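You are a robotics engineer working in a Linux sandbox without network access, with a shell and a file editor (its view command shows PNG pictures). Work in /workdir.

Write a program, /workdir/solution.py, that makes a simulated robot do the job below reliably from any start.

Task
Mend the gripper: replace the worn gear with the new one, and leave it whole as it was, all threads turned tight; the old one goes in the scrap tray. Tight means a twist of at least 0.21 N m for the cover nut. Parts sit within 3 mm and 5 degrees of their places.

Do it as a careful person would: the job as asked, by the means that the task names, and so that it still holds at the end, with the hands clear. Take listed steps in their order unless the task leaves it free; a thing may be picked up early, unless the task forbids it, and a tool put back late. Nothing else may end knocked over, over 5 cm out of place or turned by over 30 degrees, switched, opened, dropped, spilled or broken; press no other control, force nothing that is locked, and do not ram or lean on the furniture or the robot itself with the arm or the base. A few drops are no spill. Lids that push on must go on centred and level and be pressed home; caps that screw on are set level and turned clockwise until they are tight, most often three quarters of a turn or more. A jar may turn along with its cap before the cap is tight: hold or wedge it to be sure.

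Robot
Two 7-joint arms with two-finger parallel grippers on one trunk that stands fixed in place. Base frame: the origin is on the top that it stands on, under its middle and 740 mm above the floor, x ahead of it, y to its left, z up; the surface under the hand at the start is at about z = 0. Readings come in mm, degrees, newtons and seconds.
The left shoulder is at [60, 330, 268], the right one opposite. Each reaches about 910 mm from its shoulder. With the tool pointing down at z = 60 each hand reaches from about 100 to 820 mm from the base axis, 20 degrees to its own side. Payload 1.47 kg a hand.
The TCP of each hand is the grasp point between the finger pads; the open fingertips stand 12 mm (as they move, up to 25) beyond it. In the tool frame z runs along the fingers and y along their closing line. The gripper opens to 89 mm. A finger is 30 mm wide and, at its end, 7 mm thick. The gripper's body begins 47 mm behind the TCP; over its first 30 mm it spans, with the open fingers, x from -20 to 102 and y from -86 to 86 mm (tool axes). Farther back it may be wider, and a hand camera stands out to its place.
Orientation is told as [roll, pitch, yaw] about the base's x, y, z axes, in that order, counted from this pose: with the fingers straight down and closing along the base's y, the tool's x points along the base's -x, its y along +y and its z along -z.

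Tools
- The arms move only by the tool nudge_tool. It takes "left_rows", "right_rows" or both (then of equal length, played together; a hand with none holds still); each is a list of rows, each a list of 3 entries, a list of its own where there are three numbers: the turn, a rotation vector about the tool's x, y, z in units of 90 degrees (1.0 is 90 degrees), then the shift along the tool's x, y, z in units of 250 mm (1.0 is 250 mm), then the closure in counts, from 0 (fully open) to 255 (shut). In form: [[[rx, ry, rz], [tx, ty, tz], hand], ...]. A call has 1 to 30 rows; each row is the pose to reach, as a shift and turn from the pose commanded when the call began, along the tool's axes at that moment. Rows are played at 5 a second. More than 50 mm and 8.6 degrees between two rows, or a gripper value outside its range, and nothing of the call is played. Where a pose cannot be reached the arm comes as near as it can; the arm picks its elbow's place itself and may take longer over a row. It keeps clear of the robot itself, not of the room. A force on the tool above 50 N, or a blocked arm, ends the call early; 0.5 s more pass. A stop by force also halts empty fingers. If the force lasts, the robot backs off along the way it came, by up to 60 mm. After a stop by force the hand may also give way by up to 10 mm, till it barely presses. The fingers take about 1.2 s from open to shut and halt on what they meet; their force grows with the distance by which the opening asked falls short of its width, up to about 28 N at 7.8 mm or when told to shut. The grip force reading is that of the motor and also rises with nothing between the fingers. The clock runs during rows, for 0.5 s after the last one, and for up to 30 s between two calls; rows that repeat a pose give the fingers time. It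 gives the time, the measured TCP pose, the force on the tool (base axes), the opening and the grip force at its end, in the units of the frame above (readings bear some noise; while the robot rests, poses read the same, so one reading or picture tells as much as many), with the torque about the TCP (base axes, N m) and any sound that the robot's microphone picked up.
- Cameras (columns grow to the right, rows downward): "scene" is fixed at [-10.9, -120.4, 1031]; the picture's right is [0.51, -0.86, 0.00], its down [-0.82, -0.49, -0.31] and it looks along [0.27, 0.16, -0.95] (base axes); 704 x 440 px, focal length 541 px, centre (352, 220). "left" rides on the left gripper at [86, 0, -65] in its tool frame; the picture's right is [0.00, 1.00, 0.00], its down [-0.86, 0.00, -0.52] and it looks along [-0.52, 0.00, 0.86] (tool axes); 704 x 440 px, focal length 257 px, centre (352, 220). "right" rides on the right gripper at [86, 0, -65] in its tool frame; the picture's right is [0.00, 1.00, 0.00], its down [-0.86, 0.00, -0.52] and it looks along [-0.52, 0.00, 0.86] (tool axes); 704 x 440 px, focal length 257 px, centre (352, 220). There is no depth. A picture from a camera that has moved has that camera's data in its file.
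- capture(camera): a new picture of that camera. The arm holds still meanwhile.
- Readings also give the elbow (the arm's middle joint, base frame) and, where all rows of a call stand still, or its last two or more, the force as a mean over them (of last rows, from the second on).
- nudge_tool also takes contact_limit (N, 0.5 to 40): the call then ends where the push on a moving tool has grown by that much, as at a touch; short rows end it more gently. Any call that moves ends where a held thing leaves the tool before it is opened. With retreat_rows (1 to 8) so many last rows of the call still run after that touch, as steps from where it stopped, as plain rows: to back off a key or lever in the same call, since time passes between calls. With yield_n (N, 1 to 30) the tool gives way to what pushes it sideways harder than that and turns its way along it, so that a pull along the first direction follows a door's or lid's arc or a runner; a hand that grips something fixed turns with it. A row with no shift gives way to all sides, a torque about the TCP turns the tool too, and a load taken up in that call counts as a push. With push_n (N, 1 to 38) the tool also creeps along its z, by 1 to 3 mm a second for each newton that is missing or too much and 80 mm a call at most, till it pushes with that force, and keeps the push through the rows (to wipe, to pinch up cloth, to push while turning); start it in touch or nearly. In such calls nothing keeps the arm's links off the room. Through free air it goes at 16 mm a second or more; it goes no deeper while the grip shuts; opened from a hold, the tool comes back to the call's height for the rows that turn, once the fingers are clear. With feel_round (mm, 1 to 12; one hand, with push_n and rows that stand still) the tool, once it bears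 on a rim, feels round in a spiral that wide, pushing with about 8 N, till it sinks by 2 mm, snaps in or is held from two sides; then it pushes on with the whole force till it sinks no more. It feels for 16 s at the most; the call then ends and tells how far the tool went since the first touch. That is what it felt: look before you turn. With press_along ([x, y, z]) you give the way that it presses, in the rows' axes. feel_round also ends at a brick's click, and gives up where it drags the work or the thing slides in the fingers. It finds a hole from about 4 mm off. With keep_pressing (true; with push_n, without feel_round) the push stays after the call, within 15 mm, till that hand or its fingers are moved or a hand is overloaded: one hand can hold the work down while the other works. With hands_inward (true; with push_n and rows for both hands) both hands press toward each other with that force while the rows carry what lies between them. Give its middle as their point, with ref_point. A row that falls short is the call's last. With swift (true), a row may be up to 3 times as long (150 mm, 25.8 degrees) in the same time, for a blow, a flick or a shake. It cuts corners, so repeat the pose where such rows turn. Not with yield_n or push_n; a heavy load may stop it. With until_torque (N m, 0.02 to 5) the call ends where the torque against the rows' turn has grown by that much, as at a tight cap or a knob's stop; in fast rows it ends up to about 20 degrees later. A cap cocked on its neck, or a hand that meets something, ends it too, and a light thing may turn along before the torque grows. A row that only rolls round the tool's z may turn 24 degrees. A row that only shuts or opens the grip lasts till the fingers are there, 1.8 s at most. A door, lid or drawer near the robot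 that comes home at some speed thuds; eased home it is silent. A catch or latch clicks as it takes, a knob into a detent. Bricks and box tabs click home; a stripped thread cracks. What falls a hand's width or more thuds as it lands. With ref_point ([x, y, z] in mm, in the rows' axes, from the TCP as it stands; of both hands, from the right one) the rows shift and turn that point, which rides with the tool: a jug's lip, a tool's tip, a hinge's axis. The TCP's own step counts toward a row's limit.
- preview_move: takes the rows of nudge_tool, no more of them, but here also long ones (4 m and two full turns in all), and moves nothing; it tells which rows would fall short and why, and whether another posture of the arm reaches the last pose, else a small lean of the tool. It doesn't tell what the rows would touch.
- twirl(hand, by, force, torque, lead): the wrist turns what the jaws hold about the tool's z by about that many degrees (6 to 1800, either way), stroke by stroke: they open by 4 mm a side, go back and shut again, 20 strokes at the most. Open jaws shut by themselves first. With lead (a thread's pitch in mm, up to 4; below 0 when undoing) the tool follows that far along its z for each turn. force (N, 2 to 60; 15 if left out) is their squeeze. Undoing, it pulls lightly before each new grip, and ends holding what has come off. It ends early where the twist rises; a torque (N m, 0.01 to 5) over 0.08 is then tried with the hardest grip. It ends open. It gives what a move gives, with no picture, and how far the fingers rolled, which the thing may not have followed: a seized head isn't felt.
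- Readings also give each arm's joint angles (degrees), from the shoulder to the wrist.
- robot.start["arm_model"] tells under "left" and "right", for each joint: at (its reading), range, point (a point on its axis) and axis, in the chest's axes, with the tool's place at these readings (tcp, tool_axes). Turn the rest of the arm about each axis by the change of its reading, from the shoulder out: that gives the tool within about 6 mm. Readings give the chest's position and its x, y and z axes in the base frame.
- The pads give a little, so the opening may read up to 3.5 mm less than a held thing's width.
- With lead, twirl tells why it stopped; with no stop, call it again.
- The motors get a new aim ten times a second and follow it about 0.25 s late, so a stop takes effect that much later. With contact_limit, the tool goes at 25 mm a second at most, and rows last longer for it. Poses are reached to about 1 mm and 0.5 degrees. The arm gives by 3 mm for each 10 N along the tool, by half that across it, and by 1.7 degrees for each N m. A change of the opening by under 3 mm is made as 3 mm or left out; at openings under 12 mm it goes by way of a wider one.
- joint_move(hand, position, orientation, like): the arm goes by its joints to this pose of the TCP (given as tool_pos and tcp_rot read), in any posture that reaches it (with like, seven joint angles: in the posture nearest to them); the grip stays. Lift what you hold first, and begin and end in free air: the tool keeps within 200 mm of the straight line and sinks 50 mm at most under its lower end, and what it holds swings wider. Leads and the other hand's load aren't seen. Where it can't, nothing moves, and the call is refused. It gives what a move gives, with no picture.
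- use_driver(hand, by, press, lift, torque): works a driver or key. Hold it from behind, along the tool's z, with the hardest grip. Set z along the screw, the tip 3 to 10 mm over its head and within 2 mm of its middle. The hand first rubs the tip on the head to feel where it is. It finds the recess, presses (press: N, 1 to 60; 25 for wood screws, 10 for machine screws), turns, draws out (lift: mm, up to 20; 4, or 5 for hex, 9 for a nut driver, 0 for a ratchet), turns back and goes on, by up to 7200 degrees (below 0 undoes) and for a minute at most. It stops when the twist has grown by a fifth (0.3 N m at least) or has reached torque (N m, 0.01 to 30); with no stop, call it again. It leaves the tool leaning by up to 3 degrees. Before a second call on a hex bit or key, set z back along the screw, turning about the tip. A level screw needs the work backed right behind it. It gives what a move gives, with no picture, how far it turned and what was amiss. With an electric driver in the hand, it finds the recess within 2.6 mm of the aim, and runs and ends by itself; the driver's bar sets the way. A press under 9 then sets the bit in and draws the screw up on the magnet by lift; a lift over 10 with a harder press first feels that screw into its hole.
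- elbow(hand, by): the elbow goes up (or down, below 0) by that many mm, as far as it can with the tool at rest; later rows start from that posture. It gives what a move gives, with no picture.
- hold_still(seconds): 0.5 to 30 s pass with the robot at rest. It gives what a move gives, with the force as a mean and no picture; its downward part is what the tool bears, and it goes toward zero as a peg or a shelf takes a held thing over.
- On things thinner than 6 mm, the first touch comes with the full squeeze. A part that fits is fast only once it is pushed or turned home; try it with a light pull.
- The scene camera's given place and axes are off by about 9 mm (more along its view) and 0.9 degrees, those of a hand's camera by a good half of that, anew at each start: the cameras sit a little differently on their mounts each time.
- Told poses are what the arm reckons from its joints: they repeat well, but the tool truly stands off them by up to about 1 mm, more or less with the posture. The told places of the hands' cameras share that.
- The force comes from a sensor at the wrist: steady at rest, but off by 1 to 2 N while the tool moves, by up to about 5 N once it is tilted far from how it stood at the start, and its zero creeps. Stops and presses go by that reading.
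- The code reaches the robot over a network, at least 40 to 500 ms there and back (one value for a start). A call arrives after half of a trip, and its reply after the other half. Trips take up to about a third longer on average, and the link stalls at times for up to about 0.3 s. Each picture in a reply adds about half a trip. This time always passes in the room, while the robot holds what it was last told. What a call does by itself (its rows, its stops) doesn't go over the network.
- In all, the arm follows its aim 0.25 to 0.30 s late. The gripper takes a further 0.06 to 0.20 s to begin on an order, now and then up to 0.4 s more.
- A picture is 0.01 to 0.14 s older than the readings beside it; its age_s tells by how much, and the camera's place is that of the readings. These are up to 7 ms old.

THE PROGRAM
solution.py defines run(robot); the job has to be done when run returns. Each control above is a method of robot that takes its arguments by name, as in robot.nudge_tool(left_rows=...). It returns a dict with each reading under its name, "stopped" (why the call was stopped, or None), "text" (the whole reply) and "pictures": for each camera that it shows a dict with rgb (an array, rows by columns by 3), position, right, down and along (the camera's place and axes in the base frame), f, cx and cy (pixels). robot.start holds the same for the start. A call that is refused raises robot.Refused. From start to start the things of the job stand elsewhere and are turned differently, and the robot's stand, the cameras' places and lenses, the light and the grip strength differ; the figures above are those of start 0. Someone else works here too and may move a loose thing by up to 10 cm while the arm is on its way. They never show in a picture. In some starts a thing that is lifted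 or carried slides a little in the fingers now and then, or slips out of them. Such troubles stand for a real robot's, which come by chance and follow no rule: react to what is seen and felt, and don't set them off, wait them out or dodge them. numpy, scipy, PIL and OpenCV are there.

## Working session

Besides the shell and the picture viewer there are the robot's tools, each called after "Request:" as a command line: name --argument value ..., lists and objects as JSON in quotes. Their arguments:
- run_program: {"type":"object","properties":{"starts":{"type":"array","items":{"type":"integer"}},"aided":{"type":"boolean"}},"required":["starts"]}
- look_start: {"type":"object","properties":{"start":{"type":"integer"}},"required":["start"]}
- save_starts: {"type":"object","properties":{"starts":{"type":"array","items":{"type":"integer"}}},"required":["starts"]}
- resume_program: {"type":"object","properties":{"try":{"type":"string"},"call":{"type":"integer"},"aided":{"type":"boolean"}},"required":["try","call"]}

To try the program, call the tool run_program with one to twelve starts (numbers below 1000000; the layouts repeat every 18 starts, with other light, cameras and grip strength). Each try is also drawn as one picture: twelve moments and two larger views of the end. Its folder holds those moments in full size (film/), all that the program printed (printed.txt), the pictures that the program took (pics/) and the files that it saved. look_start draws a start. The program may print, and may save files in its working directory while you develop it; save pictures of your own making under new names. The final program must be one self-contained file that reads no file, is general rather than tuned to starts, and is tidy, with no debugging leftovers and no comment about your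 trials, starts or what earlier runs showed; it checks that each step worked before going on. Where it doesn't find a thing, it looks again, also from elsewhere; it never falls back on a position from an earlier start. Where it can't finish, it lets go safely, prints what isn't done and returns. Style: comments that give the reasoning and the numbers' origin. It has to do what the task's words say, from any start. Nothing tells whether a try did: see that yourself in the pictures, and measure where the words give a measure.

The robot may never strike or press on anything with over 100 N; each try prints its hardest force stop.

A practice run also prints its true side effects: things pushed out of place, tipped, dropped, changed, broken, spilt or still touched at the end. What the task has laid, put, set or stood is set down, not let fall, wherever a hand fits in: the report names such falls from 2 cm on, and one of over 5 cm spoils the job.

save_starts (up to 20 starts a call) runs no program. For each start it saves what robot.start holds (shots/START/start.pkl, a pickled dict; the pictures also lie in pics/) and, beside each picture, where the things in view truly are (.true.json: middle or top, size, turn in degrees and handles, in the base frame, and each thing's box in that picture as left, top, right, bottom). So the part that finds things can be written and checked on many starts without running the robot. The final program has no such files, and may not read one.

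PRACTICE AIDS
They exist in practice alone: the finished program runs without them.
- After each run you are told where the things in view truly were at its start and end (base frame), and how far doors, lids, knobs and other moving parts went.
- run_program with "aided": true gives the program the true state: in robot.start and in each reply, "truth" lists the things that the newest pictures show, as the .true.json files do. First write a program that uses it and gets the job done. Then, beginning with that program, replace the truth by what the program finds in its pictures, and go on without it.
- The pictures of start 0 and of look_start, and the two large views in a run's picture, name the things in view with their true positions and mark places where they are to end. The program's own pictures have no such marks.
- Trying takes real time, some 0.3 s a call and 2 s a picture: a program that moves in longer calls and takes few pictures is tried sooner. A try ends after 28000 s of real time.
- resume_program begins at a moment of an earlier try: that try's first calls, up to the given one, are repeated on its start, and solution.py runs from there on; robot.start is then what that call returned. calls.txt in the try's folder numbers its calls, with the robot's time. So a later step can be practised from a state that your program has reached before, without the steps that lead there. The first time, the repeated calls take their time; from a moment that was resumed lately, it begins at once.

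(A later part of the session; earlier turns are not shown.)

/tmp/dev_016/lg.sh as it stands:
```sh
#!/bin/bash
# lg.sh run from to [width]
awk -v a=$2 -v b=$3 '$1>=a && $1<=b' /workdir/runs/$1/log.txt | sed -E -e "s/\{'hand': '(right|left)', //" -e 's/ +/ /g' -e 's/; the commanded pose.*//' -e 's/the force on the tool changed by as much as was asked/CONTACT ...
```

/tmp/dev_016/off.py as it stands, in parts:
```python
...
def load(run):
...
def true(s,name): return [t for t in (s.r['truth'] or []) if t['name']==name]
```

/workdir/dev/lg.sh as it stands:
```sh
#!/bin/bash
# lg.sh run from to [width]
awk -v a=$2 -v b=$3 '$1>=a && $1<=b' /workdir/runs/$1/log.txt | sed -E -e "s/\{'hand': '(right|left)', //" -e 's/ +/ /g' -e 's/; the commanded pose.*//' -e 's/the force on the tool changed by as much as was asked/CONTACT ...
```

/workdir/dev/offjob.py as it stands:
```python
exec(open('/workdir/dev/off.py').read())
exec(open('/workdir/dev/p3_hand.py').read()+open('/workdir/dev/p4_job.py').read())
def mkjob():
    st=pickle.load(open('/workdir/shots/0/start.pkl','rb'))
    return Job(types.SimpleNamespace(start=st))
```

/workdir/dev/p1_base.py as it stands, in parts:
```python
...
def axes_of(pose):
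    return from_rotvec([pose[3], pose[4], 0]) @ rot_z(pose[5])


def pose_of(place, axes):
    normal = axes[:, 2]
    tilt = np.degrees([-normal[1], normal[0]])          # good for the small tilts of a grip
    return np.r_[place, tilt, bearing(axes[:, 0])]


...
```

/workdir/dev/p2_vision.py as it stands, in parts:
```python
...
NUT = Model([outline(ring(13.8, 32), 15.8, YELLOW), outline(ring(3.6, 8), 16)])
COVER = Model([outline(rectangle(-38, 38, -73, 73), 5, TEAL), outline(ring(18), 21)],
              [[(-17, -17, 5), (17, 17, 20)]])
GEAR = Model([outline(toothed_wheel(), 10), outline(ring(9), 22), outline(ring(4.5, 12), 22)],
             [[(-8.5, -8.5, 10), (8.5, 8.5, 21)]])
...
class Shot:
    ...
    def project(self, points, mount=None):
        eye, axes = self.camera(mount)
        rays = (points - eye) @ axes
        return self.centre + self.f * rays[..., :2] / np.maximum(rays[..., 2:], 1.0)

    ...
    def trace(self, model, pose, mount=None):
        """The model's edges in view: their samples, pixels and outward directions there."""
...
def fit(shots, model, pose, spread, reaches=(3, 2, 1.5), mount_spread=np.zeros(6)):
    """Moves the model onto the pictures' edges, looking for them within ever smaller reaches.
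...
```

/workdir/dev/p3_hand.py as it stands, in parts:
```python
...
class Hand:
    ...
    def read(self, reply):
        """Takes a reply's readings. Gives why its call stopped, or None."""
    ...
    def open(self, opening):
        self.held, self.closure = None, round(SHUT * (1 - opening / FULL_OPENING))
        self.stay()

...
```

```bash
cd /workdir; grep -h "w 0.0" runs/017_start{4,8,15}/log.txt | grep -i -E "left the|leav|slip" | sed -E 's/.*q \[[^]]*\]//' | cut -c1-260; echo; dev/lg.sh 017_start3 176 197 250 | grep -v -E "TRUE|centre_on|> is_t"; echo ...;  dev/lg.sh 017_start3 211 232 250 | grep -v -E "TRUE|centre_on|> is_t"
```

```text
 stopped in row 7 (left hand): the held thing left the tool; the commanded pose is now the measured one
 stopped in row 12 (right hand): the held thing left the tool; the commanded pose is now the measured one
 stopped in row 24 (left hand): the held thing left the tool; the commanded pose is now the measured one
 stopped in row 22 (right hand): the held thing left the tool; the commanded pose is now the measured one

 176 821.1 . nudge r 5r p [274.7, 57.6, 83.5] [0.0, -0.2, -118.9] w 42.2 F [1.2, 0.1, -0.2] Tz -0.03 q [-59, -17, 120, 132, 22, 41, -16] 
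 177 850.1 . twirl r 0r 'by': 1800, 'force': 30, 'lead': 1.0, 'torque': 0.3} p [275.0, 57.8, 83.1] [-0.1, -0.1, -144.0] w 42.2 F [1.1, 0.4, -0.1] Tz -0.03 q [-62, -16, 123, 133, 20, 41, 10] fingers rolled: 193.0 | strokes: 4 | stopped: the twist at t
 178 851.9 . nudge r 5r p [274.7, 58.0, 83.0] [-0.1, -0.1, -119.1] w 42.2 F [0.9, -0.1, 0.1] Tz -0.03 q [-65, -14, 126, 133, 18, 40, -13] 
 179 853.6 . nudge r 2r p [274.9, 57.9, 83.0] [0.0, -0.1, -119.1] w 27.7 F [1.7, -0.6, 0.3] Tz 0.06 q [-65, -14, 126, 133, 18, 40, -13] 
 180 855.7 . nudge r 4r {'until_torque': 0.26} p [274.7, 58.0, 82.8] [0.0, -0.1, -133.2] w 27.7 F [1.3, -0.3, -0.3] Tz -0.09 q [-64, -15, 125, 133, 18, 40, 1] 
 181 857.2 . nudge r 2r p [274.7, 58.0, 82.8] [0.0, -0.1, -133.2] w 41.4 F [1.1, 0.1, -0.7] Tz -0.03 q [-64, -15, 125, 133, 19, 40, 1] 
 181 857.2 < is_tight False
 182 870.2 . twirl r 0r 'by': 1800, 'force': 30, 'lead': 1.0, 'torque': 0.3} p [274.9, 58.1, 82.5] [0.0, -0.1, -144.0] w 42.2 F [1.0, 0.0, 0.0] Tz -0.03 q [-61, -16, 122, 133, 21, 41, 10] fingers rolled: 11.0 | strokes: 2 | stopped: the twist at the 
 183 872.0 . nudge r 5r p [274.5, 57.5, 83.7] [0.1, -0.1, -118.9] w 42.2 F [1.0, 0.3, 0.0] Tz -0.03 q [-64, -14, 125, 133, 18, 40, -13] 
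 184 873.5 . nudge r 2r p [274.6, 57.6, 83.7] [0.1, 0.0, -119.0] w 27.7 F [0.9, -0.1, 0.6] Tz -0.08 q [-64, -14, 125, 133, 18, 40, -13] 
 185 875.5 . nudge r 4r {'until_torque': 0.26} p [274.6, 57.6, 83.7] [0.0, -0.1, -132.8] w 27.7 F [-1.7, 1.3, 0.0] Tz 0.06 q [-63, -15, 124, 133, 19, 40, 0] 
 186 877.1 . nudge r 2r p [275.0, 57.4, 83.6] [0.0, -0.1, -132.8] w 42.2 F [0.8, 0.2, 0.2] Tz -0.04 q [-63, -15, 124, 133, 19, 40, 0] 
 186 877.1 < is_tight False
 187 890.1 . twirl r 0r 'by': 1800, 'force': 30, 'lead': 1.0, 'torque': 0.3} p [274.4, 57.5, 83.6] [0.0, 0.0, -144.9] w 42.2 F [0.7, 0.2, -0.1] Tz -0.03 q [-60, -16, 120, 133, 22, 41, 10] fingers rolled: 11.0 | strokes: 2 | stopped: the twist at the 
 188 891.9 . nudge r 5r p [274.5, 57.4, 83.3] [0.0, -0.1, -118.9] w 42.2 F [0.5, -0.2, 0.1] Tz -0.03 q [-63, -15, 124, 133, 19, 40, -14] 
 189 893.7 . nudge r 2r p [274.5, 57.5, 83.4] [0.0, -0.1, -118.9] w 27.7 F [0.6, 0.2, 0.1] Tz 0.09 q [-63, -15, 124, 133, 19, 40, -14] 
 190 895.4 . nudge r 3r {'until_torque': 0.26} p [274.3, 57.3, 83.3] [0.0, -0.1, -133.0] w 27.7 F [0.0, 0.3, 0.2] Tz -0.04 q [-62, -15, 122, 133, 20, 41, -1] 
 191 897.0 . nudge r 2r p [275.5, 57.2, 83.0] [0.0, -0.1, -133.1] w 42.2 F [0.7, 0.3, 0.0] Tz -0.02 q [-62, -16, 122, 133, 20, 41, -1] 
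 191 897.0 < is_tight False
 192 909.7 . twirl r 0r 'by': 1800, 'force': 30, 'lead': 1.0, 'torque': 0.3} p [274.6, 57.5, 83.3] [-0.1, 0.0, -144.6] w 42.2 F [0.4, 0.8, -0.1] Tz -0.03 q [-58, -17, 119, 133, 23, 41, 9] fingers rolled: 11.0 | strokes: 2 | stopped: the twist at the 
 193 911.5 . nudge r 5r p [274.7, 57.5, 83.2] [-0.1, 0.0, -118.8] w 42.2 F [0.5, 0.1, -0.1] Tz -0.04 q [-62, -15, 123, 133, 20, 41, -15] 
 194 913.2 . nudge r 2r p [274.7, 57.5, 83.2] [-0.1, 0.0, -118.8] w 27.7 F [0.2, -0.2, 0.7] Tz -0.08 q [-62, -15, 123, 133, 20, 41, -15] 
 195 915.0 . nudge r 3r {'until_torque': 0.26} p [274.6, 57.5, 83.1] [-0.1, 0.0, -132.7] w 27.7 F [0.3, 0.2, 0.1] Tz 0.06 q [-61, -16, 121, 133, 21, 41, -2] 
 196 916.5 . nudge r 2r p [274.6, 57.4, 83.1] [-0.1, 0.0, -132.7] w 42.2 F [0.6, 0.1, 0.2] Tz -0.03 q [-61, -16, 122, 133, 21, 41, -2] 
 196 916.5 < is_tight False
 197 929.5 . twirl r 0r 'by': 1800, 'force': 30, 'lead': 1.0, 'torque': 0.3} p [274.3, 57.3, 83.0] [0.0, 0.0, -144.6] w 42.2 F [0.4, 0.3, 0.1] Tz -0.03 q [-57, -18, 118, 133, 24, 41, 8] fingers rolled: 11.0 | strokes: 2 | stopped: the twist at the wr
...
 211 975.5 . nudge r 2r p [274.3, 57.1, 83.4] [-0.1, 0.1, -132.9] w 42.2 F [0.5, 0.1, 0.2] Tz -0.03 q [-58, -17, 118, 133, 23, 41, -3] 
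 211 975.5 < is_tight False
 212 988.2 . twirl r 0r 'by': 1800, 'force': 30, 'lead': 1.0, 'torque': 0.3} p [274.4, 57.3, 83.1] [-0.2, -0.1, -146.1] w 42.2 F [0.9, 0.1, 0.5] Tz -0.03 q [-55, -19, 115, 132, 27, 42, 7] fingers rolled: 11.0 | strokes: 2 | stopped: the twist at the 
 213 990.0 . nudge r 5r p [274.6, 57.1, 83.0] [-0.2, -0.1, -119.0] w 42.2 F [0.1, 0.3, 0.2] Tz -0.03 q [-59, -17, 120, 133, 23, 41, -17] 
 214 991.6 . nudge r 2r p [274.6, 57.2, 83.0] [-0.2, -0.1, -119.0] w 27.7 F [-0.2, 0.2, 0.6] Tz 0.02 q [-59, -17, 120, 133, 23, 41, -17] 
 215 993.4 . nudge r 3r {'until_torque': 0.26} p [274.3, 57.0, 83.0] [-0.2, -0.1, -133.0] w 27.7 F [0.3, 0.1, 0.4] Tz -0.07 q [-57, -18, 118, 132, 24, 42, -4] 
 216 995.0 . nudge r 2r p [274.3, 57.0, 83.0] [-0.2, -0.1, -133.0] w 42.2 F [0.3, 0.3, 0.4] Tz -0.04 q [-57, -18, 118, 132, 24, 42, -4] 
 216 995.0 < is_tight False
 216 995.0 < tighten False
 216 995.0 > let_go (right,first nut) 
 217 996.3 . nudge r 2r p [274.3, 57.0, 82.9] [-0.2, -0.1, -133.0] w 46.7 F [0.4, 0.3, 0.5] Tz -0.04 q [-57, -18, 118, 132, 24, 42, -4] 
 218 997.9 . nudge r 4r p [274.8, 57.3, 128.0] [-0.2, -0.1, -133.1] w 46.7 F [0.1, 0.3, 0.3] Tz -0.03 q [-47, -10, 107, 131, 13, 47, 4] 
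 218 997.9 > unscrew (first nut) 
 219 999.1 . nudge r 2r p [274.6, 57.1, 150.0] [-0.2, -0.1, -133.0] w 46.7 F [0.6, 0.3, 0.4] Tz -0.03 q [-40, -4, 101, 130, 5, 50, 10] 
 220 1000.6 . nudge r 4r p [274.6, 57.1, 149.9] [0.2, 0.1, -119.1] w 46.7 F [0.2, 0.1, -0.1] Tz -0.03 q [-41, -3, 102, 130, 4, 50, -3] 
 221 1001.8 . elbow r 0r 'by': 200} p [274.8, 57.0, 150.0] [0.2, 0.1, -119.1] w 46.7 F [0.1, 0.0, 0.0] Tz -0.03 q [-41, -3, 102, 130, 4, 50, -3] right hand out of reach, approached as far as the arm can: row 1
 221 1001.8 > reach_for (right,first nut,240.95) 
 222 1002.9 . nudge r 2r p [274.7, 57.0, 149.9] [0.2, 0.1, -119.1] w 46.7 F [0.2, 0.0, 0.0] Tz -0.03 q [-41, -3, 102, 130, 4, 50, -3] 
 223 1004.3 . nudge r 3r p [274.6, 57.9, 113.5] [0.2, 0.1, -119.1] w 46.7 F [0.4, 0.3, 0.8] Tz -0.03 q [-50, -13, 110, 132, 18, 45, -13] 
 224 1006.7 . nudge r 8r {'contact_limit': 8} p [274.6, 57.8, 83.2] [0.2, 0.1, -119.1] w 46.7 F [0.3, -0.2, 0.6] Tz -0.03 q [-56, -18, 117, 132, 25, 42, -18] 
 224 1006.7 < reach_for True
 225 1080.7 . twirl r 0r 'by': -1800, 'force': 40, 'lead': -1.0} p [274.9, 57.7, 85.2] [0.1, -0.4, 31.2] w 42.2 F [0.2, 0.2, 0.2] Tz -0.02 q [-64, -14, 125, 133, 17, 40, -163] fingers rolled: -871.0 | strokes: 7
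 226 1086.1 . nudge r 23r p [274.9, 57.4, 86.0] [-0.1, 0.0, -119.1] w 42.2 F [0.4, 0.4, 0.1] Tz -0.03 q [-44, -35, 102, 130, 45, 52, -33] 
 227 1153.5 . twirl r 0r 'by': -1800, 'force': 40, 'lead': -1.0} p [274.9, 57.8, 89.8] [0.0, 0.1, 31.0] w 41.0 F [0.6, 0.6, 0.4] Tz -0.02 q [-64, -13, 124, 133, 17, 41, -163] fingers rolled: -870.0 | strokes: 6
 228 1158.9 . nudge r 23r p [274.5, 57.3, 88.0] [0.0, 0.1, -119.0] w 41.0 F [-0.1, 0.6, 0.6] Tz -0.03 q [-43, -35, 101, 130, 46, 52, -33] 
 229 1236.6 . twirl r 0r 'by': -1800, 'force': 40, 'lead': -1.0} p [274.6, 57.4, 90.9] [0.3, 0.0, -120.7] w 41.0 F [0.5, 1.0, 0.7] Tz -0.02 q [-43, -33, 102, 130, 42, 51, -29] fingers rolled: -779.0 | strokes: 7
 230 1237.7 . nudge r 2r p [274.8, 57.7, 89.4] [-0.2, -0.1, -118.9] w 41.0 F [0.6, 0.8, 0.2] Tz -0.02 q [-44, -32, 103, 130, 42, 51, -31] 
 231 1317.2 . twirl r 0r 'by': -1800, 'force': 40, 'lead': -1.0} p [274.1, 57.4, 90.9] [0.1, -0.6, -126.2] w 41.0 F [0.4, 0.6, 0.4] Tz -0.02 q [-43, -35, 101, 130, 44, 53, -25] fingers rolled: -593.0 | strokes: 9
 232 1318.6 . nudge r 3r p [275.0, 57.7, 88.6] [-0.1, 0.2, -119.1] w 41.0 F [0.7, 0.5, 0.7] Tz -0.01 q [-44, -33, 102, 130, 43, 51, -31] 
```

```bash
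cd /workdir; grep -h "twirl" runs/017_start*/log.txt | sed -E 's/.*q \[[^]]*\]//; s/rolled: -?[0-9.]+/rolled/; s/strokes: [0-9]+//' | sort | uniq -c; dev/lg.sh 017_start3 233 245 330 | grep -v -E "centre_on|> is_t"; for s in 2 3 4 5 7 9 11 15 17; do echo "== $s"; grep -E "twirl|until_torque|> (unscrew|tighten)" runs/017_start$s/log.txt | sed -E "s/.*> (unscrew|tighten).*/\n\1:/; s/.*twirl.* p \[[^,]*,[^,]*, ([0-9.]+)\].*rolled: (-?[0-9]+).0 \| strokes: ([0-9]+)(.*)/\2(\3,z\1)\4/; s/ \| stopped: the twist at.*/T/; s/ \| stopped: it has come.*/OFF/; s/.*until_torque.* Tz (-?[0-9.]+) q.*torque grew.*/[ok \1]/; s/.*until_torque.* Tz (-?[0-9.]+) q.*/[no \1]/" | tr '\n' ' '; echo; done
```

```text
     98  fingers rolled | 
     24  fingers rolled |  | stopped: it has come off its thread and is still held
     45  fingers rolled |  | stopped: the twist at the wrist rose to the torque asked for
 233 1386.9 . twirl r 0r 'by': -1800, 'force': 40, 'lead': -1.0} p [274.5, 57.7, 90.3] [0.3, 0.0, -126.5] w 42.2 F [0.4, 1.1, 0.4] Tz -0.02 q [-43, -34, 101, 130, 44, 52, -24] fingers rolled: -414.0 | strokes: 8
 234 1388.3 . nudge r 3r p [275.1, 58.2, 89.0] [-0.1, 0.1, -118.9] w 42.2 F [0.6, 0.4, 0.2] Tz -0.03 q [-44, -32, 102, 130, 43, 51, -31] 
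 235 1439.4 . twirl r 0r 'by': -1800, 'force': 40, 'lead': -1.0} p [274.9, 57.4, 95.4] [0.5, -0.3, -128.0] w 27.7 F [0.7, 0.8, -0.1] Tz -0.04 q [-43, -33, 101, 130, 42, 52, -21] fingers rolled: -292.0 | strokes: 6 | stopped: it has come off its thread and is still held
 235 1439.4 > put_aside (right) 
 235 1439.4 > lift_out (right) 
 236 1441.1 . nudge r 5r {'contact_limit': 15} p [275.0, 56.9, 105.1] [0.4, -0.3, -128.0] w 27.7 F [0.4, 0.6, -0.2] Tz -0.03 q [-41, -32, 99, 130, 41, 53, -20] 
 236 1441.1 > lay_down (right,0.00) 
 236 1441.1 > free_spot (first nut,right,0.00) 
 236 1441.1 < free_spot [274. -20. 0. 0. 0. 359.95]
 236 1441.1 > carry (right,[274. -20. 0. 0. 0. 359.95],190.33,0.00) 
 237 1442.6 . nudge r 2r p [275.0, 56.6, 112.6] [0.5, -0.3, -128.0] w 27.7 F [0.4, 0.9, -0.5] Tz -0.03 q [-40, -32, 97, 130, 40, 54, -20] 
 238 1445.0 . nudge r 8r p [273.7, -19.9, 112.0] [-0.1, 0.1, -169.6] w 27.7 F [0.2, 0.6, 0.0] Tz -0.02 q [-26, -40, 80, 142, 49, 58, 8] 
 238 1445.0 > lower (right,0) 
 239 1448.7 . nudge r 15r {'contact_limit': 5} p [273.8, -20.1, 42.3] [-0.1, 0.0, -169.6] w 27.7 F [0.5, 0.4, 0.2] Tz -0.03 q [-39, -38, 98, 144, 58, 47, 4] 
 240 1451.3 . nudge r 11r {'contact_limit': 3.5} p [274.7, -20.3, 29.4] [-0.1, 0.0, -169.6] w 27.7 F [0.2, 0.8, 0.7] Tz -0.02 q [-42, -38, 102, 144, 60, 45, 2] stop@9: CONTACT
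 240 1451.3 < lower 1.21
 240 1451.3 > let_go (right,first nut) 
 241 1453.0 . nudge r 2r p [273.7, -20.2, 29.5] [-0.1, 0.1, -169.6] w 46.7 F [0.1, 0.7, 0.5] Tz -0.03 q [-42, -38, 102, 144, 60, 45, 3] 
 242 1455.1 . nudge r 6r p [273.2, -20.0, 115.1] [-0.1, 0.1, -169.6] w 46.7 F [0.8, 0.9, 0.2] Tz -0.03 q [-26, -39, 79, 142, 47, 57, 9] 
 242 1455.1 > set_in (first nut,61.00) 
 242 1455.1 > pick (first nut) 
 242 1455.1 > find (right,first nut) 
 243 1456.4 . nudge r 2r p [274.5, -19.3, 115.0] [-0.1, 0.0, -169.6] w 46.7 F [0.4, 0.9, 0.3] Tz -0.02 q [-26, -39, 79, 142, 47, 57, 9] 
 244 1458.5 . elbow r 0r 'by': 200} p [274.4, -19.5, 115.1] [-0.1, 0.1, -169.6] w 46.7 F [0.6, 1.0, 0.6] Tz -0.02 q [36, -8, 20, 146, 4, 42, 42] right hand out of reach, approached as far as the arm can: row 1
 245 1458.5 TRUE new gear [275, 119, 50] z39 y180 t0; gripper cover [275, 120, 60] z50 y-90 t0; cover nut [210, -124, 8] z0 y-27 t0; cover nut [274, -19, 8] z0 y106 t0; worn gear [239, -259, 15] z4 y-130 t0; scrap tray [235, -260, 15] z0 y-90 t0
 245 1458.5 > spot (shot245,first nut) 
 245 1458.5 fit (shot245) ['NUT'] [273.53 -19.69 0. 0. 0. 90. ] d [1.53 0.31 0. 0. 0. 0. ] sup 0.97 
 245 1458.5 < spot [273.53 -19.69 0. 0. 0. 90. ]
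 245 1458.5 < find True
 245 1458.5 > grip (right,first nut,-169.60) 
 245 1458.5 > reach_for (right,first nut,-169.60,0.00) 
== 2
 unscrew: -880(6,z86.2) -920(6,z88.1) -380(3,z94.7)OFF  unscrew: -870(6,z86.5) -870(6,z88.9) -789(7,z90.8) -413(8,z90.7) -332(6,z95.3)OFF  tighten: 1090(7,z85.7) 1080(7,z83.6) 26(2,z83.6)T [ok -0.19]  tighten: 910(6,z86.4) 876(6,z82.8) 436(5,z80.6)T [ok 0.07] 
== 3
 unscrew: -920(6,z87.1) -920(6,z89.7) -380(3,z94.8)OFF  unscrew: -870(6,z87.1) -870(6,z88.0) -680(5,z96.0)OFF  tighten: 1090(7,z84.8) 910(6,z83.4) 193(4,z83.1)T [no -0.09] 11(2,z82.5)T [no 0.06] 11(2,z83.6)T [no -0.04] 11(2,z83.3)T [no 0.06] 11(2,z83.0)T [no -0.02] 11(2,z82.7)T [no 0.03] 11(2,z82.8)T [no 0.01] 11(2,z83.1)T [no -0.07]  unscrew: -871(7,z85.2) -870(6,z89.8) -779(7,z90.9) -593(9,z90.9) -414(8,z90.3) -292(6,z95.4)OFF  tighten: 1050(7,z85.7) 1050(7,z83.1) 134(3,z83.0)T [ok -0.07]  tighten: 1060(7,z84.6) 1060(7,z82.5) 228(4,z83.3)T [no -0.02] 11(2,z82.9)T [ok -0.05] 
== 4
 unscrew: -880(6,z86.4) -880(6,z88.0) -560(4,z94.7)OFF  unscrew: -870(6,z85.4) -740(6,z87.9) -690(5,z94.9)OFF  tighten: 1090(7,z87.4) 910(6,z85.4) 193(4,z83.3)T [ok -0.08]  tighten: 910(6,z84.8) 883(6,z86.1) 385(5,z84.1)T [no 0.08] 1(2,z82.9)T [no 0.0] 1(2,z82.6)T [no 0.02] 10(2,z83.4)T [ok -0.06] 
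== 5
 unscrew: -880(6,z85.5) -920(6,z89.1) -380(3,z94.3)OFF  unscrew: -870(6,z86.1) -870(6,z88.6) -690(5,z94.9)OFF  tighten: 1090(7,z86.4) 900(6,z84.3) 243(4,z83.1)T [ok -0.01]  tighten: 910(6,z84.0) 872(6,z81.4) 430(5,z81.3)T [no 0.08] 17(2,z82.7)T [ok -0.02] 
== 7
 unscrew: -880(6,z85.4) -880(6,z88.2) -560(4,z94.7)OFF  unscrew: -870(6,z86.2) -870(6,z89.0) -591(6,z90.2) -150(2,z93.3)OFF  tighten: 1090(7,z85.5) 910(6,z83.7) 193(4,z83.0)T [no 0.17] 17(2,z83.1)T [no 0.12] 20(2,z83.4)T [no 0.2] 20(2,z82.9)T [ok 0.02]  tighten: 1057(7,z86.1) 1057(7,z81.4) 113(3,z83.5)T [no 0.0] 173(5,z82.4)T [no 0.13] 17(2,z83.1)T [ok 0.01] 
== 9
 unscrew: -910(6,z86.2) -910(6,z88.3) -610(6,z95.7)OFF  unscrew: -910(6,z85.7) -900(6,z88.7) -360(3,z94.1)OFF  tighten: 1050(7,z86.6) 1060(7,z83.9) 108(3,z83.1)T [ok 0.0]  tighten: 1080(7,z85.2) 1080(7,z83.1) 52(2,z82.9)T [ok -0.3] 
== 11
 unscrew: -910(6,z87.6) -910(6,z89.4) -370(3,z94.8)OFF  unscrew: -910(6,z86.2) -900(6,z89.3) -622(6,z91.7) -360(3,z94.6)OFF  tighten: 1060(7,z85.5) 1060(7,z83.1) 523(8,z80.6)T [ok 0.03]  tighten: 1080(7,z86.0) 1080(7,z82.7) 10(2,z83.2)T [no -0.12] 1(2,z82.9)T [no 0.04] 1(2,z83.5)T [no -0.01] 1(2,z83.1)T [no -0.16] 1(2,z83.4)T [no 0.03] 1(2,z83.1)T [no -0.01] 1(2,z82.8)T [no -0.13] 1(2,z83.7)T [no 0.04]  unscrew: -901(7,z86.8) -900(6,z90.1) -802(7,z93.1) -900(7,z97.0)OFF  tighten: 1080(7,z85.6) 1080(7,z82.9) 11(2,z82.9)T [no 0.06] 10(2,z83.4)T [ok -0.09] 
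== 15
 unscrew: -880(6,z85.7) -910(6,z88.3) -550(4,z94.4)OFF  unscrew: -870(6,z85.5) -870(6,z88.3) -617(6,z91.4) -150(2,z94.2)OFF  tighten: 1090(7,z83.4) 900(6,z83.8) 223(4,z83.5)T [ok 0.04]  tighten: 901(6,z81.7) 871(6,z81.9) 514(9,z82.3)T [ok -0.05] 
== 17
 unscrew: -880(6,z86.0) -920(6,z89.5) -380(3,z95.0)OFF  unscrew: -870(6,z85.8) -870(6,z87.6) -870(6,z91.7) -150(2,z94.6)OFF  tighten: 1090(7,z86.6) 910(6,z84.1) 215(4,z83.3)T [ok -0.21]  tighten: 868(6,z84.8) 1056(7,z82.7) 294(4,z83.4)T [ok 0.08] 
```

```bash
cd /workdir; dev/lg.sh 017_start1 22 47 200 | grep -v -E "TRUE|  fit" | cut -c1-190 | head -60; grep -h "< free_spot" runs/017_start13/log.txt runs/017_start8/log.txt runs/017_start15/log.txt runs/017_start4/log.txt| sed -E 's/ +/ /g'; dev/lg.sh 017_start8 138 150 220 | grep -v -E "nudge"
```

```text
 22 33.8 . nudge r 19r p [298.3, -496.2, 379.1] [-0.2, 0.0, -85.0] w 88.8 F [0.1, 0.0, 0.0] Tz 0.0 q [74, -79, -35, 116, -47, 131, -63] 
 22 33.8 > calibrate (left,model,((0,200,-90),(0,140,0),(0,140,90))) 
 23 37.9 . nudge l 17r p [321.8, -74.8, 199.3] [0.0, 0.0, 33.2] w 88.8 F [-0.2, -0.1, 0.3] Tz -0.01 q [37, 4, 21, 117, -2, 59, -88] 
 25 41.5 . nudge l 14r p [322.4, -74.3, 139.8] [0.3, -0.2, 122.8] w 88.8 F [-0.2, 0.0, 0.1] Tz 0.0 q [41, 9, 16, 122, -3, 50, 2] 
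 27 45.2 . nudge l 14r p [322.2, -74.5, 140.2] [0.1, -0.1, -147.2] w 88.8 F [0.1, 0.1, 0.1] Tz -0.01 q [47, 8, 10, 122, -2, 50, 91] 
 28 45.2 fit (shot24,shot26,shot28) ['PLATE'] [322.28 -74.3 -0.03 0. 0. 44.53] d [-0.29 0.19 -0.05 0. 0. -0.26] sup 0.98 [-1.68 -3.29 -7.27 0.18 -0.11 0.05]
 28 45.2 < calibrate [322.28 -74.3 -0.03 0. 0. 44.53]
 28 45.2 > find (left,new gear) 
 29 49.3 . nudge l 16r p [152.5, 231.0, 115.8] [-0.1, -23.2, 133.2] w 88.8 F [-0.4, 0.1, 0.2] Tz -0.01 q [50, -42, -3, 170, -2, 75, 2] 
 30 49.3 > spot (shot30,new gear) 
 30 49.3 fit (shot30) ['GEAR'] [152.89 226.55 0. 0. 0. 97.22] d [-0.11 -0.45 0. 0. 0. 2.22] sup 0.85 
 30 49.3 < spot [152.89 226.55 0. 0. 0. 97.22]
 30 49.3 < find True
 30 49.3 > grip (left,new gear,131.94,22.30) 
 30 49.3 > reach_for (left,new gear,131.94,22.30) 
 31 52.1 . nudge l 2r p [152.4, 231.0, 115.7] [-0.1, -23.2, 133.2] w 38.4 F [-0.4, 0.0, 0.1] Tz -0.02 q [50, -42, -3, 170, -2, 75, 2] 
 32 53.6 . nudge l 4r p [159.4, 219.4, 70.5] [-0.1, -22.3, 132.2] w 38.4 F [-0.2, -0.1, 0.3] Tz -0.01 q [50, -30, -2, 172, -1, 61, 1] 
 33 55.9 . nudge l 8r {'contact_limit': 8} p [158.9, 219.9, 39.9] [-0.1, -22.3, 132.2] w 38.4 F [-0.2, 0.0, 0.3] Tz -0.01 q [50, -22, -2, 173, -1, 51, 1] 
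 33 55.9 < reach_for True
 34 57.5 . nudge l 2r p [159.0, 219.7, 40.1] [-0.1, -22.3, 132.2] w 18.0 F [-0.3, -0.1, 0.1] Tz -0.02 q [50, -22, -2, 173, -1, 51, 1] 
 35 57.5 > sits_in_hand (shot35) 
 35 57.5 fit (shot35) ['GEAR'] [151.48 227.64 0.74 -1.33 -0.7 96.63] d [-1.41 1.1 0.74 -1.33 -0.7 -0.59] sup 0.63 
 35 57.5 < sits_in_hand True
 35 57.5 < grip True
 35 57.5 > put_aside (left,22.30) 
 35 57.5 > lay_down (left,22.30) 
 35 57.5 > free_spot (new gear,left,22.30) 
 35 57.5 < free_spot [ 426. -168. 0. 0. 0. 44.79]
 35 57.5 > carry (left,[ 426. -168. 0. 0. 0. 44.79],126.32,22.30) 
 36 59.4 . nudge l 4r p [159.1, 218.9, 78.2] [-0.1, -22.3, 132.2] w 18.0 F [-0.2, 0.3, -0.2] Tz 0.0 q [51, -32, -4, 171, -2, 63, 2] 
 37 65.1 . nudge l 25r p [397.6, -127.6, 124.4] [0.1, -22.4, 127.0] w 18.0 F [-0.4, 0.0, 0.1] Tz -0.02 q [54, 45, -1, 66, 1, 91, 0] 
 38 66.5 . nudge l 4r p [424.5, -166.4, 124.3] [0.1, -22.2, 126.5] w 18.0 F [-0.2, 0.0, 0.0] Tz -0.01 q [54, 68, -1, 26, 1, 108, 0] left hand out of reach, approached as far as the arm can: 
 39 67.6 . nudge l 4r {'contact_limit': 15} p [424.5, -166.3, 124.2] [0.1, -22.2, 126.0] w 18.0 F [-0.3, -0.1, -0.1] Tz -0.02 q [54, 68, -1, 26, 0, 108, 0] left hand out of reach, approached
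 39 67.6 ! carry GiveUp("the left arm's way is not free (the arm fell short)")
 39 67.6 ! lay_down GiveUp("the left arm's way is not free (the arm fell short)")
 39 67.6 ! put_aside GiveUp("the left arm's way is not free (the arm fell short)")
 39 67.6 ! bring_near GiveUp("the left arm's way is not free (the arm fell short)")
 39 67.6 ! fetch_new_gear GiveUp("the left arm's way is not free (the arm fell short)")
 39 67.6 > stand_down () 
 39 67.6 > put_aside (left) 
 39 67.6 > lay_down (left,0.00) 
 39 67.6 > free_spot (new gear,left,0.00) 
 39 67.6 < free_spot [ 426. -168. 0. 0. 0. 44.79]
 39 67.6 > carry (left,[ 426. -168. 0. 0. 0. 44.79],126.32,0.00) 
 40 68.9 . nudge l 2r p [424.5, -166.3, 124.2] [0.1, -22.2, 126.0] w 18.0 F [-0.3, -0.2, 0.0] Tz -0.02 q [54, 68, -1, 26, 0, 108, 0] 
 41 70.7 . nudge l 5r p [422.1, -162.3, 124.2] [0.0, 0.0, 126.6] w 18.0 F [-0.2, 0.0, 0.1] Tz 0.0 q [54, 33, -1, 89, 0, 58, 0] 
 41 70.7 > lower (left,0) 
 42 74.3 . nudge l 15r {'contact_limit': 5} p [422.2, -162.8, 54.4] [0.0, 0.0, 126.6] w 18.0 F [-0.3, -0.2, 0.2] Tz 0.0 q [54, 39, 0, 92, 0, 50, 0] 
 43 76.1 . nudge l 11r {'contact_limit': 3.5} p [422.4, -162.8, 47.1] [0.0, 0.0, 126.6] w 18.0 F [-0.1, -0.2, 0.8] Tz 0.0 q [54, 40, 0, 92, 0, 49, 0] stop@6: CONTACT
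 43 76.1 < lower 6.52
 43 76.1 > let_go (left,new gear) 
 44 77.6 . nudge l 2r p [422.4, -162.7, 47.1] [0.0, 0.0, 126.6] w 38.0 F [-0.3, 0.0, 0.6] Tz 0.0 q [54, 40, 0, 92, 0, 49, 0] 
 45 79.3 . nudge l 5r p [422.4, -162.2, 115.5] [0.0, 0.0, 126.6] w 38.0 F [-0.2, -0.1, 0.0] Tz 0.0 q [54, 34, 0, 89, 0, 57, 0] 
 46 80.8 . nudge l 2r p [422.3, -162.2, 115.4] [0.0, 0.0, 126.6] w 52.8 F [-0.2, 0.1, 0.0] Tz -0.01 q [54, 34, 0, 89, 0, 57, 0] 
 47 83.0 . nudge l 8r p [421.2, -162.4, 250.0] [-0.1, 0.1, 126.6] w 52.8 F [-0.2, 0.1, 0.3] Tz 0.0 q [53, 28, 1, 76, -1, 76, 1] 
 21 47.4 < free_spot [222. 14. 0. 0. 0. 89.94]
 36 82.5 < free_spot [220. -72. 0. 0. 0. -0.06]
 57 299.4 < free_spot [ 272. -114. 0. 0. 0. -0.06]
 20 29.1 < free_spot [274. -36. 0. 0. 0. 90.05]
 33 214.8 < free_spot [ 276. -122. 0. 0. 0. 0.05]
 52 447.8 < free_spot [ 212. -124. 0. 0. 0. 0.05]
 68 477.5 < free_spot [276. -36. 0. 0. 0. 90.05]
 138 593.2 < free_spot [ 322. -164. 0. 0. 0. 0.05]
 22 41.8 < free_spot [278. 14. 0. 0. 0. 89.98]
 37 72.7 < free_spot [268. -72. 0. 0. 0. -0.02]
 57 292.3 < free_spot [202. -72. 0. 0. 0. -0.02]
 79 552.7 < free_spot [166. -92. 0. 0. 0. -0.02]
 94 582.0 < free_spot [296. 14. 0. 0. 0. 89.98]
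 22 42.1 < free_spot [274. -38. 0. 0. 0. 90.06]
 37 74.3 < free_spot [312. 258. 0. 0. 0. 0.06]
 55 106.0 < free_spot [312. 258. 0. 0. 0. 0.06]
 73 323.3 < free_spot [ 276. -124. 0. 0. 0. 0.06]
 93 551.0 < free_spot [ 216. -126. 0. 0. 0. 0.06]
 108 582.8 < free_spot [202. -38. 0. 0. 0. 90.06]
 138 593.2 TRUE new gear [338, 320, 11] z0 y-83 t0; gripper cover [275, -36, 11] z0 y-180 t0; cover nut [212, -124, 8] z0 y-23 t0; cover nut [276, -122, 8] z0 y88 t0; scrap tray [235, -260, 15] z0 y-90 t0
 138 593.2 > sits_in_hand (shot138) 
 138 593.2 fit (shot138) ['GEAR'] [337.22 320.26 0.75 -0.03 -0.45 66.53] d [ 0.08 -0.4 0.75 -0.03 -0.45 -0.22] sup 0.59 
 138 593.2 < sits_in_hand True
 138 593.2 < grip True
 138 593.2 > put_aside (left,0.00) 
 138 593.2 > lay_down (left,0.00) 
 138 593.2 > free_spot (new gear,left,0.00) 
 138 593.2 < free_spot [ 322. -164. 0. 0. 0. 0.05]
 138 593.2 > carry (left,[ 322. -164. 0. 0. 0. 0.05],117.92,0.00) 
 140 600.4 ! carry Dropped()
 140 600.4 ! lay_down Dropped()
 140 600.4 > retrieve (left) 
 142 603.8 > find (left,new gear) 
 144 605.9 TRUE new gear [325, -63, 16] z5 y-117 t0; gripper cover [275, -36, 11] z0 y-180 t0; cover nut [212, -124, 8] z0 y-23 t0; cover nut [276, -122, 8] z0 y88 t0; scrap tray [235, -260, 15] z0 y-90 t0
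 144 605.9 > spot (shot144,new gear) 
 144 605.9 fit (shot144) ['GEAR'] [324.91 -58.39 0. 0. 0. 32.83] d [-0.09 0.61 0. 0. 0. 1.27] sup 0.61 
 144 605.9 < spot [324.91 -58.39 0. 0. 0. 32.83]
 146 608.6 TRUE new gear [325, -63, 16] z5 y-117 t0; gripper cover [275, -36, 11] z0 y-180 t0; cover nut [212, -124, 8] z0 y-23 t0; cover nut [276, -122, 8] z0 y88 t0; worn gear [236, -260, 15] z4 y-131 t0; scrap tray [2
 146 608.6 > spot (shot146,new gear) 
 146 608.6 fit (shot146) ['GEAR'] [322.25 -60.22 0. 0. 0. 2.47] d [-0.75 0.28 0. 0. 0. 2.47] sup 0.63 
 146 608.6 < spot [322.25 -60.22 0. 0. 0. 2.47]
 146 608.6 < find True
 146 608.6 > rest (left) 
 148 615.5 > find (right,new gear) 
 150 620.6 . elbow r 0r 'by': 200} p [322.8, -60.5, 115.8] [0.3, 0.3, -134.3] w 38.0 F [-0.4, -0.2, 0.0] Tz 0.01 q [-100, 9, 146, 146, -8, 42, 6] right hand out of reach, approached as far as the arm can: row 1
```

```bash
cd /workdir; cat > /tmp/a.py <<'E'
exec(open('/workdir/dev/offjob.py').read())
TN={'cover':'gripper cover','first nut':'cover nut','second nut':'cover nut'}
M={'cover':(COVER,10.5),'worn gear':(GEAR,11),'new gear':(GEAR,11),'first nut':(NUT,8),'second nut':(NUT,8)}
for st in (2,3,4,5,7,8,9,11,15,17):
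    out=[]
    for s in load(f'017_start{st}'):
        r=s.r
        if not r['held']: continue
        name,(pl,ax)=r['held']; m,h=M[name]
        pose=pose_of(s.p+s.R@pl,s.R@ax); c=pose[:3]+axes_of(pose)[:,2]*h
        ts=true(s,TN.get(name,name))
        if not ts: continue
        t=min(ts,key=lambda t:np.linalg.norm(np.array(t['centre'])-c))
        d=s.R.T@(np.array(t['centre'])-c)
        e,px0,_=s.trace(m,pose)
        sp=np.array((3,3,2,3,3,0 if m is NUT else 5),float)
        p,_,sup=fit([s],m,pose,sp,(6,3,2,1.5)); px=s.project(e[:,:3]@axes_of(p).T+p[:3]); rms=np.sqrt(((px-px0)**2).sum(1).mean())
        if np.linalg.norm(d)>1.5 or t['tilt']>1 or rms>3.3 or sup<0.48: out.append(f"{r['n']} {name} {r['ctx'][-1]} true d{d.round(1)} tilt{t['tilt']} rms{rms:.1f} sup{sup:.2f}")
    print(st,'; '.join(out))
E
python3 /tmp/a.py; grep -h -A2 "> sits_home" runs/017_start{2,3,4}/log.txt | head -0; grep -h -B1 "< sits_home" runs/017_start*/log.txt | grep fit | sed -E 's/.*\[.(GEAR|COVER|NUT).\].* d /\1 /; s/ +/ /g' | sort | awk '{printf "%s | ", $0} END {print ""}' | sed 's/ 0\. 0\. / /g' | cut -c1-2500
```

```text
2 115 worn gear find true d[-0.1 -0.3  0.7] tilt10 rms0.3 sup0.71; 119 worn gear find true d[-0.5  0.2  0.6] tilt10 rms0.4 sup0.76; 122 worn gear find true d[-0.  -0.6  0.9] tilt11 rms0.5 sup0.69
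3 90 worn gear find true d[ 0.4 -0.4  0.7] tilt10 rms2.0 sup0.53; 93 worn gear find true d[ 0.8 -0.5  0.4] tilt11 rms0.9 sup0.78
4 126 worn gear find true d[ 0.5 -0.5 -0.4] tilt11 rms0.8 sup0.55; 128 worn gear find true d[ 0.1  0.2 -0.5] tilt12 rms0.3 sup0.58
5 110 worn gear find true d[-0.3  0.5  0.6] tilt10 rms0.2 sup0.67
7 112 worn gear find true d[-0.   0.1  0.7] tilt10 rms1.2 sup0.71; 163 cover insert true d[ 0.1 -0.4  0.7] tilt0 rms6.5 sup0.80; 260 second nut insert true d[0.6 0.3 1.7] tilt0 rms0.8 sup0.58
8 82 worn gear grip true d[-0.2  0.2 -0. ] tilt0 rms0.7 sup0.48; 88 worn gear find true d[-0.3 -0.1  0.1] tilt11 rms0.9 sup0.60
9 103 worn gear grip true d[-0.1  0.2 -0. ] tilt0 rms0.4 sup0.47; 108 worn gear find true d[ 0.2 -0.  -2.7] tilt0 rms4.4 sup0.60
11 
15 114 worn gear find true d[0.5 0.2 1.1] tilt2 rms1.2 sup0.68
17 113 worn gear find true d[-0.  -0.1 -0.2] tilt10 rms2.1 sup0.64; 186 first nut insert true d[ 0.1 -0.   0. ] tilt0 rms3.5 sup0.69
COVER [ 0.13 0.8 -0.18 0.1 ] sup 0.85  | COVER [ 0.15 0.27 -0.68 0.07] sup 0.90  | COVER [ 0.25 0.26 -0.44 0.21] sup 0.89  | COVER [ 0.3 0.7 0. -0.31] sup 0.90  | COVER [-0.01 0.59 -0.19 -0.2 ] sup 0.95  | COVER [-0.16 0.51 -0.16 0.02] sup 0.89  | COVER [-0.27 0.11 -1.28 0.16] sup 0.89  | COVER [-0.36 0.66 0.92 0.24] sup 0.91  | COVER [-0.57 0.54 0.42 -0.02] sup 0.87  | GEAR [ 0.03 0.06 0.14 -0.02] sup 0.94  | GEAR [ 0.06 0.13 0.35 -0.04] sup 0.82  | GEAR [ 0.08 0.17 0.41 -0. ] sup 0.88  | GEAR [ 0.09 0.21 0.46 -0.01] sup 0.87  | GEAR [0.04 0.11 0.27 0.05] sup 0.78  | GEAR [0.07 0.16 0.34 0.01] sup 0.94  | GEAR [0.07 0.18 0.44 0. ] sup 0.95  | GEAR [0.08 0.11 0.28 0.01] sup 0.80  | GEAR [0.12 0.17 0.44 0.05] sup 0.77  | NUT [ 0.03 0.1 -0.49 0. ] sup 0.85  | NUT [ 0.05 0.2 -0.54 0. ] sup 0.85  | NUT [ 0.11 0.07 -0.37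 0. ] sup 0.72  | NUT [ 0.12 0.02 -0.3 0. ] sup 0.75  | NUT [ 0.16 0.03 -0.04 0. ] sup 0.55  | NUT [ 0.22 0.05 -0.53 0. ] sup 0.82  | NUT [ 0.26 0.05 -0.03 0. ] sup 0.65  | NUT [ 0.3 -0.11 0.32 0. ] sup 0.70  | NUT [ 0.35 -0.02 -0.85 0. ] sup 0.82  | NUT [ 0.58 -0.06 -0.71 0. ] sup 0.75  | NUT [-0.01 0.17 -0.66 0. ] sup 0.90  | NUT [-0.06 0.28 0.27 0. ] sup 0.93  | NUT [-0.11 0.18 -0.06 0. ] sup 0.70  | NUT [-0.14 0.16 -0.02 0. ] sup 0.72  | NUT [-0.16 0.21 -0.03 0. ] sup 0.72  | NUT [-0.19 0.15 -0.1 0. ] sup 0.88  | NUT [-0.21 0.25 -0.27 0. ] sup 0.85  | NUT [0.19 0.08 0.67 0. ] sup 0.85  | 
```

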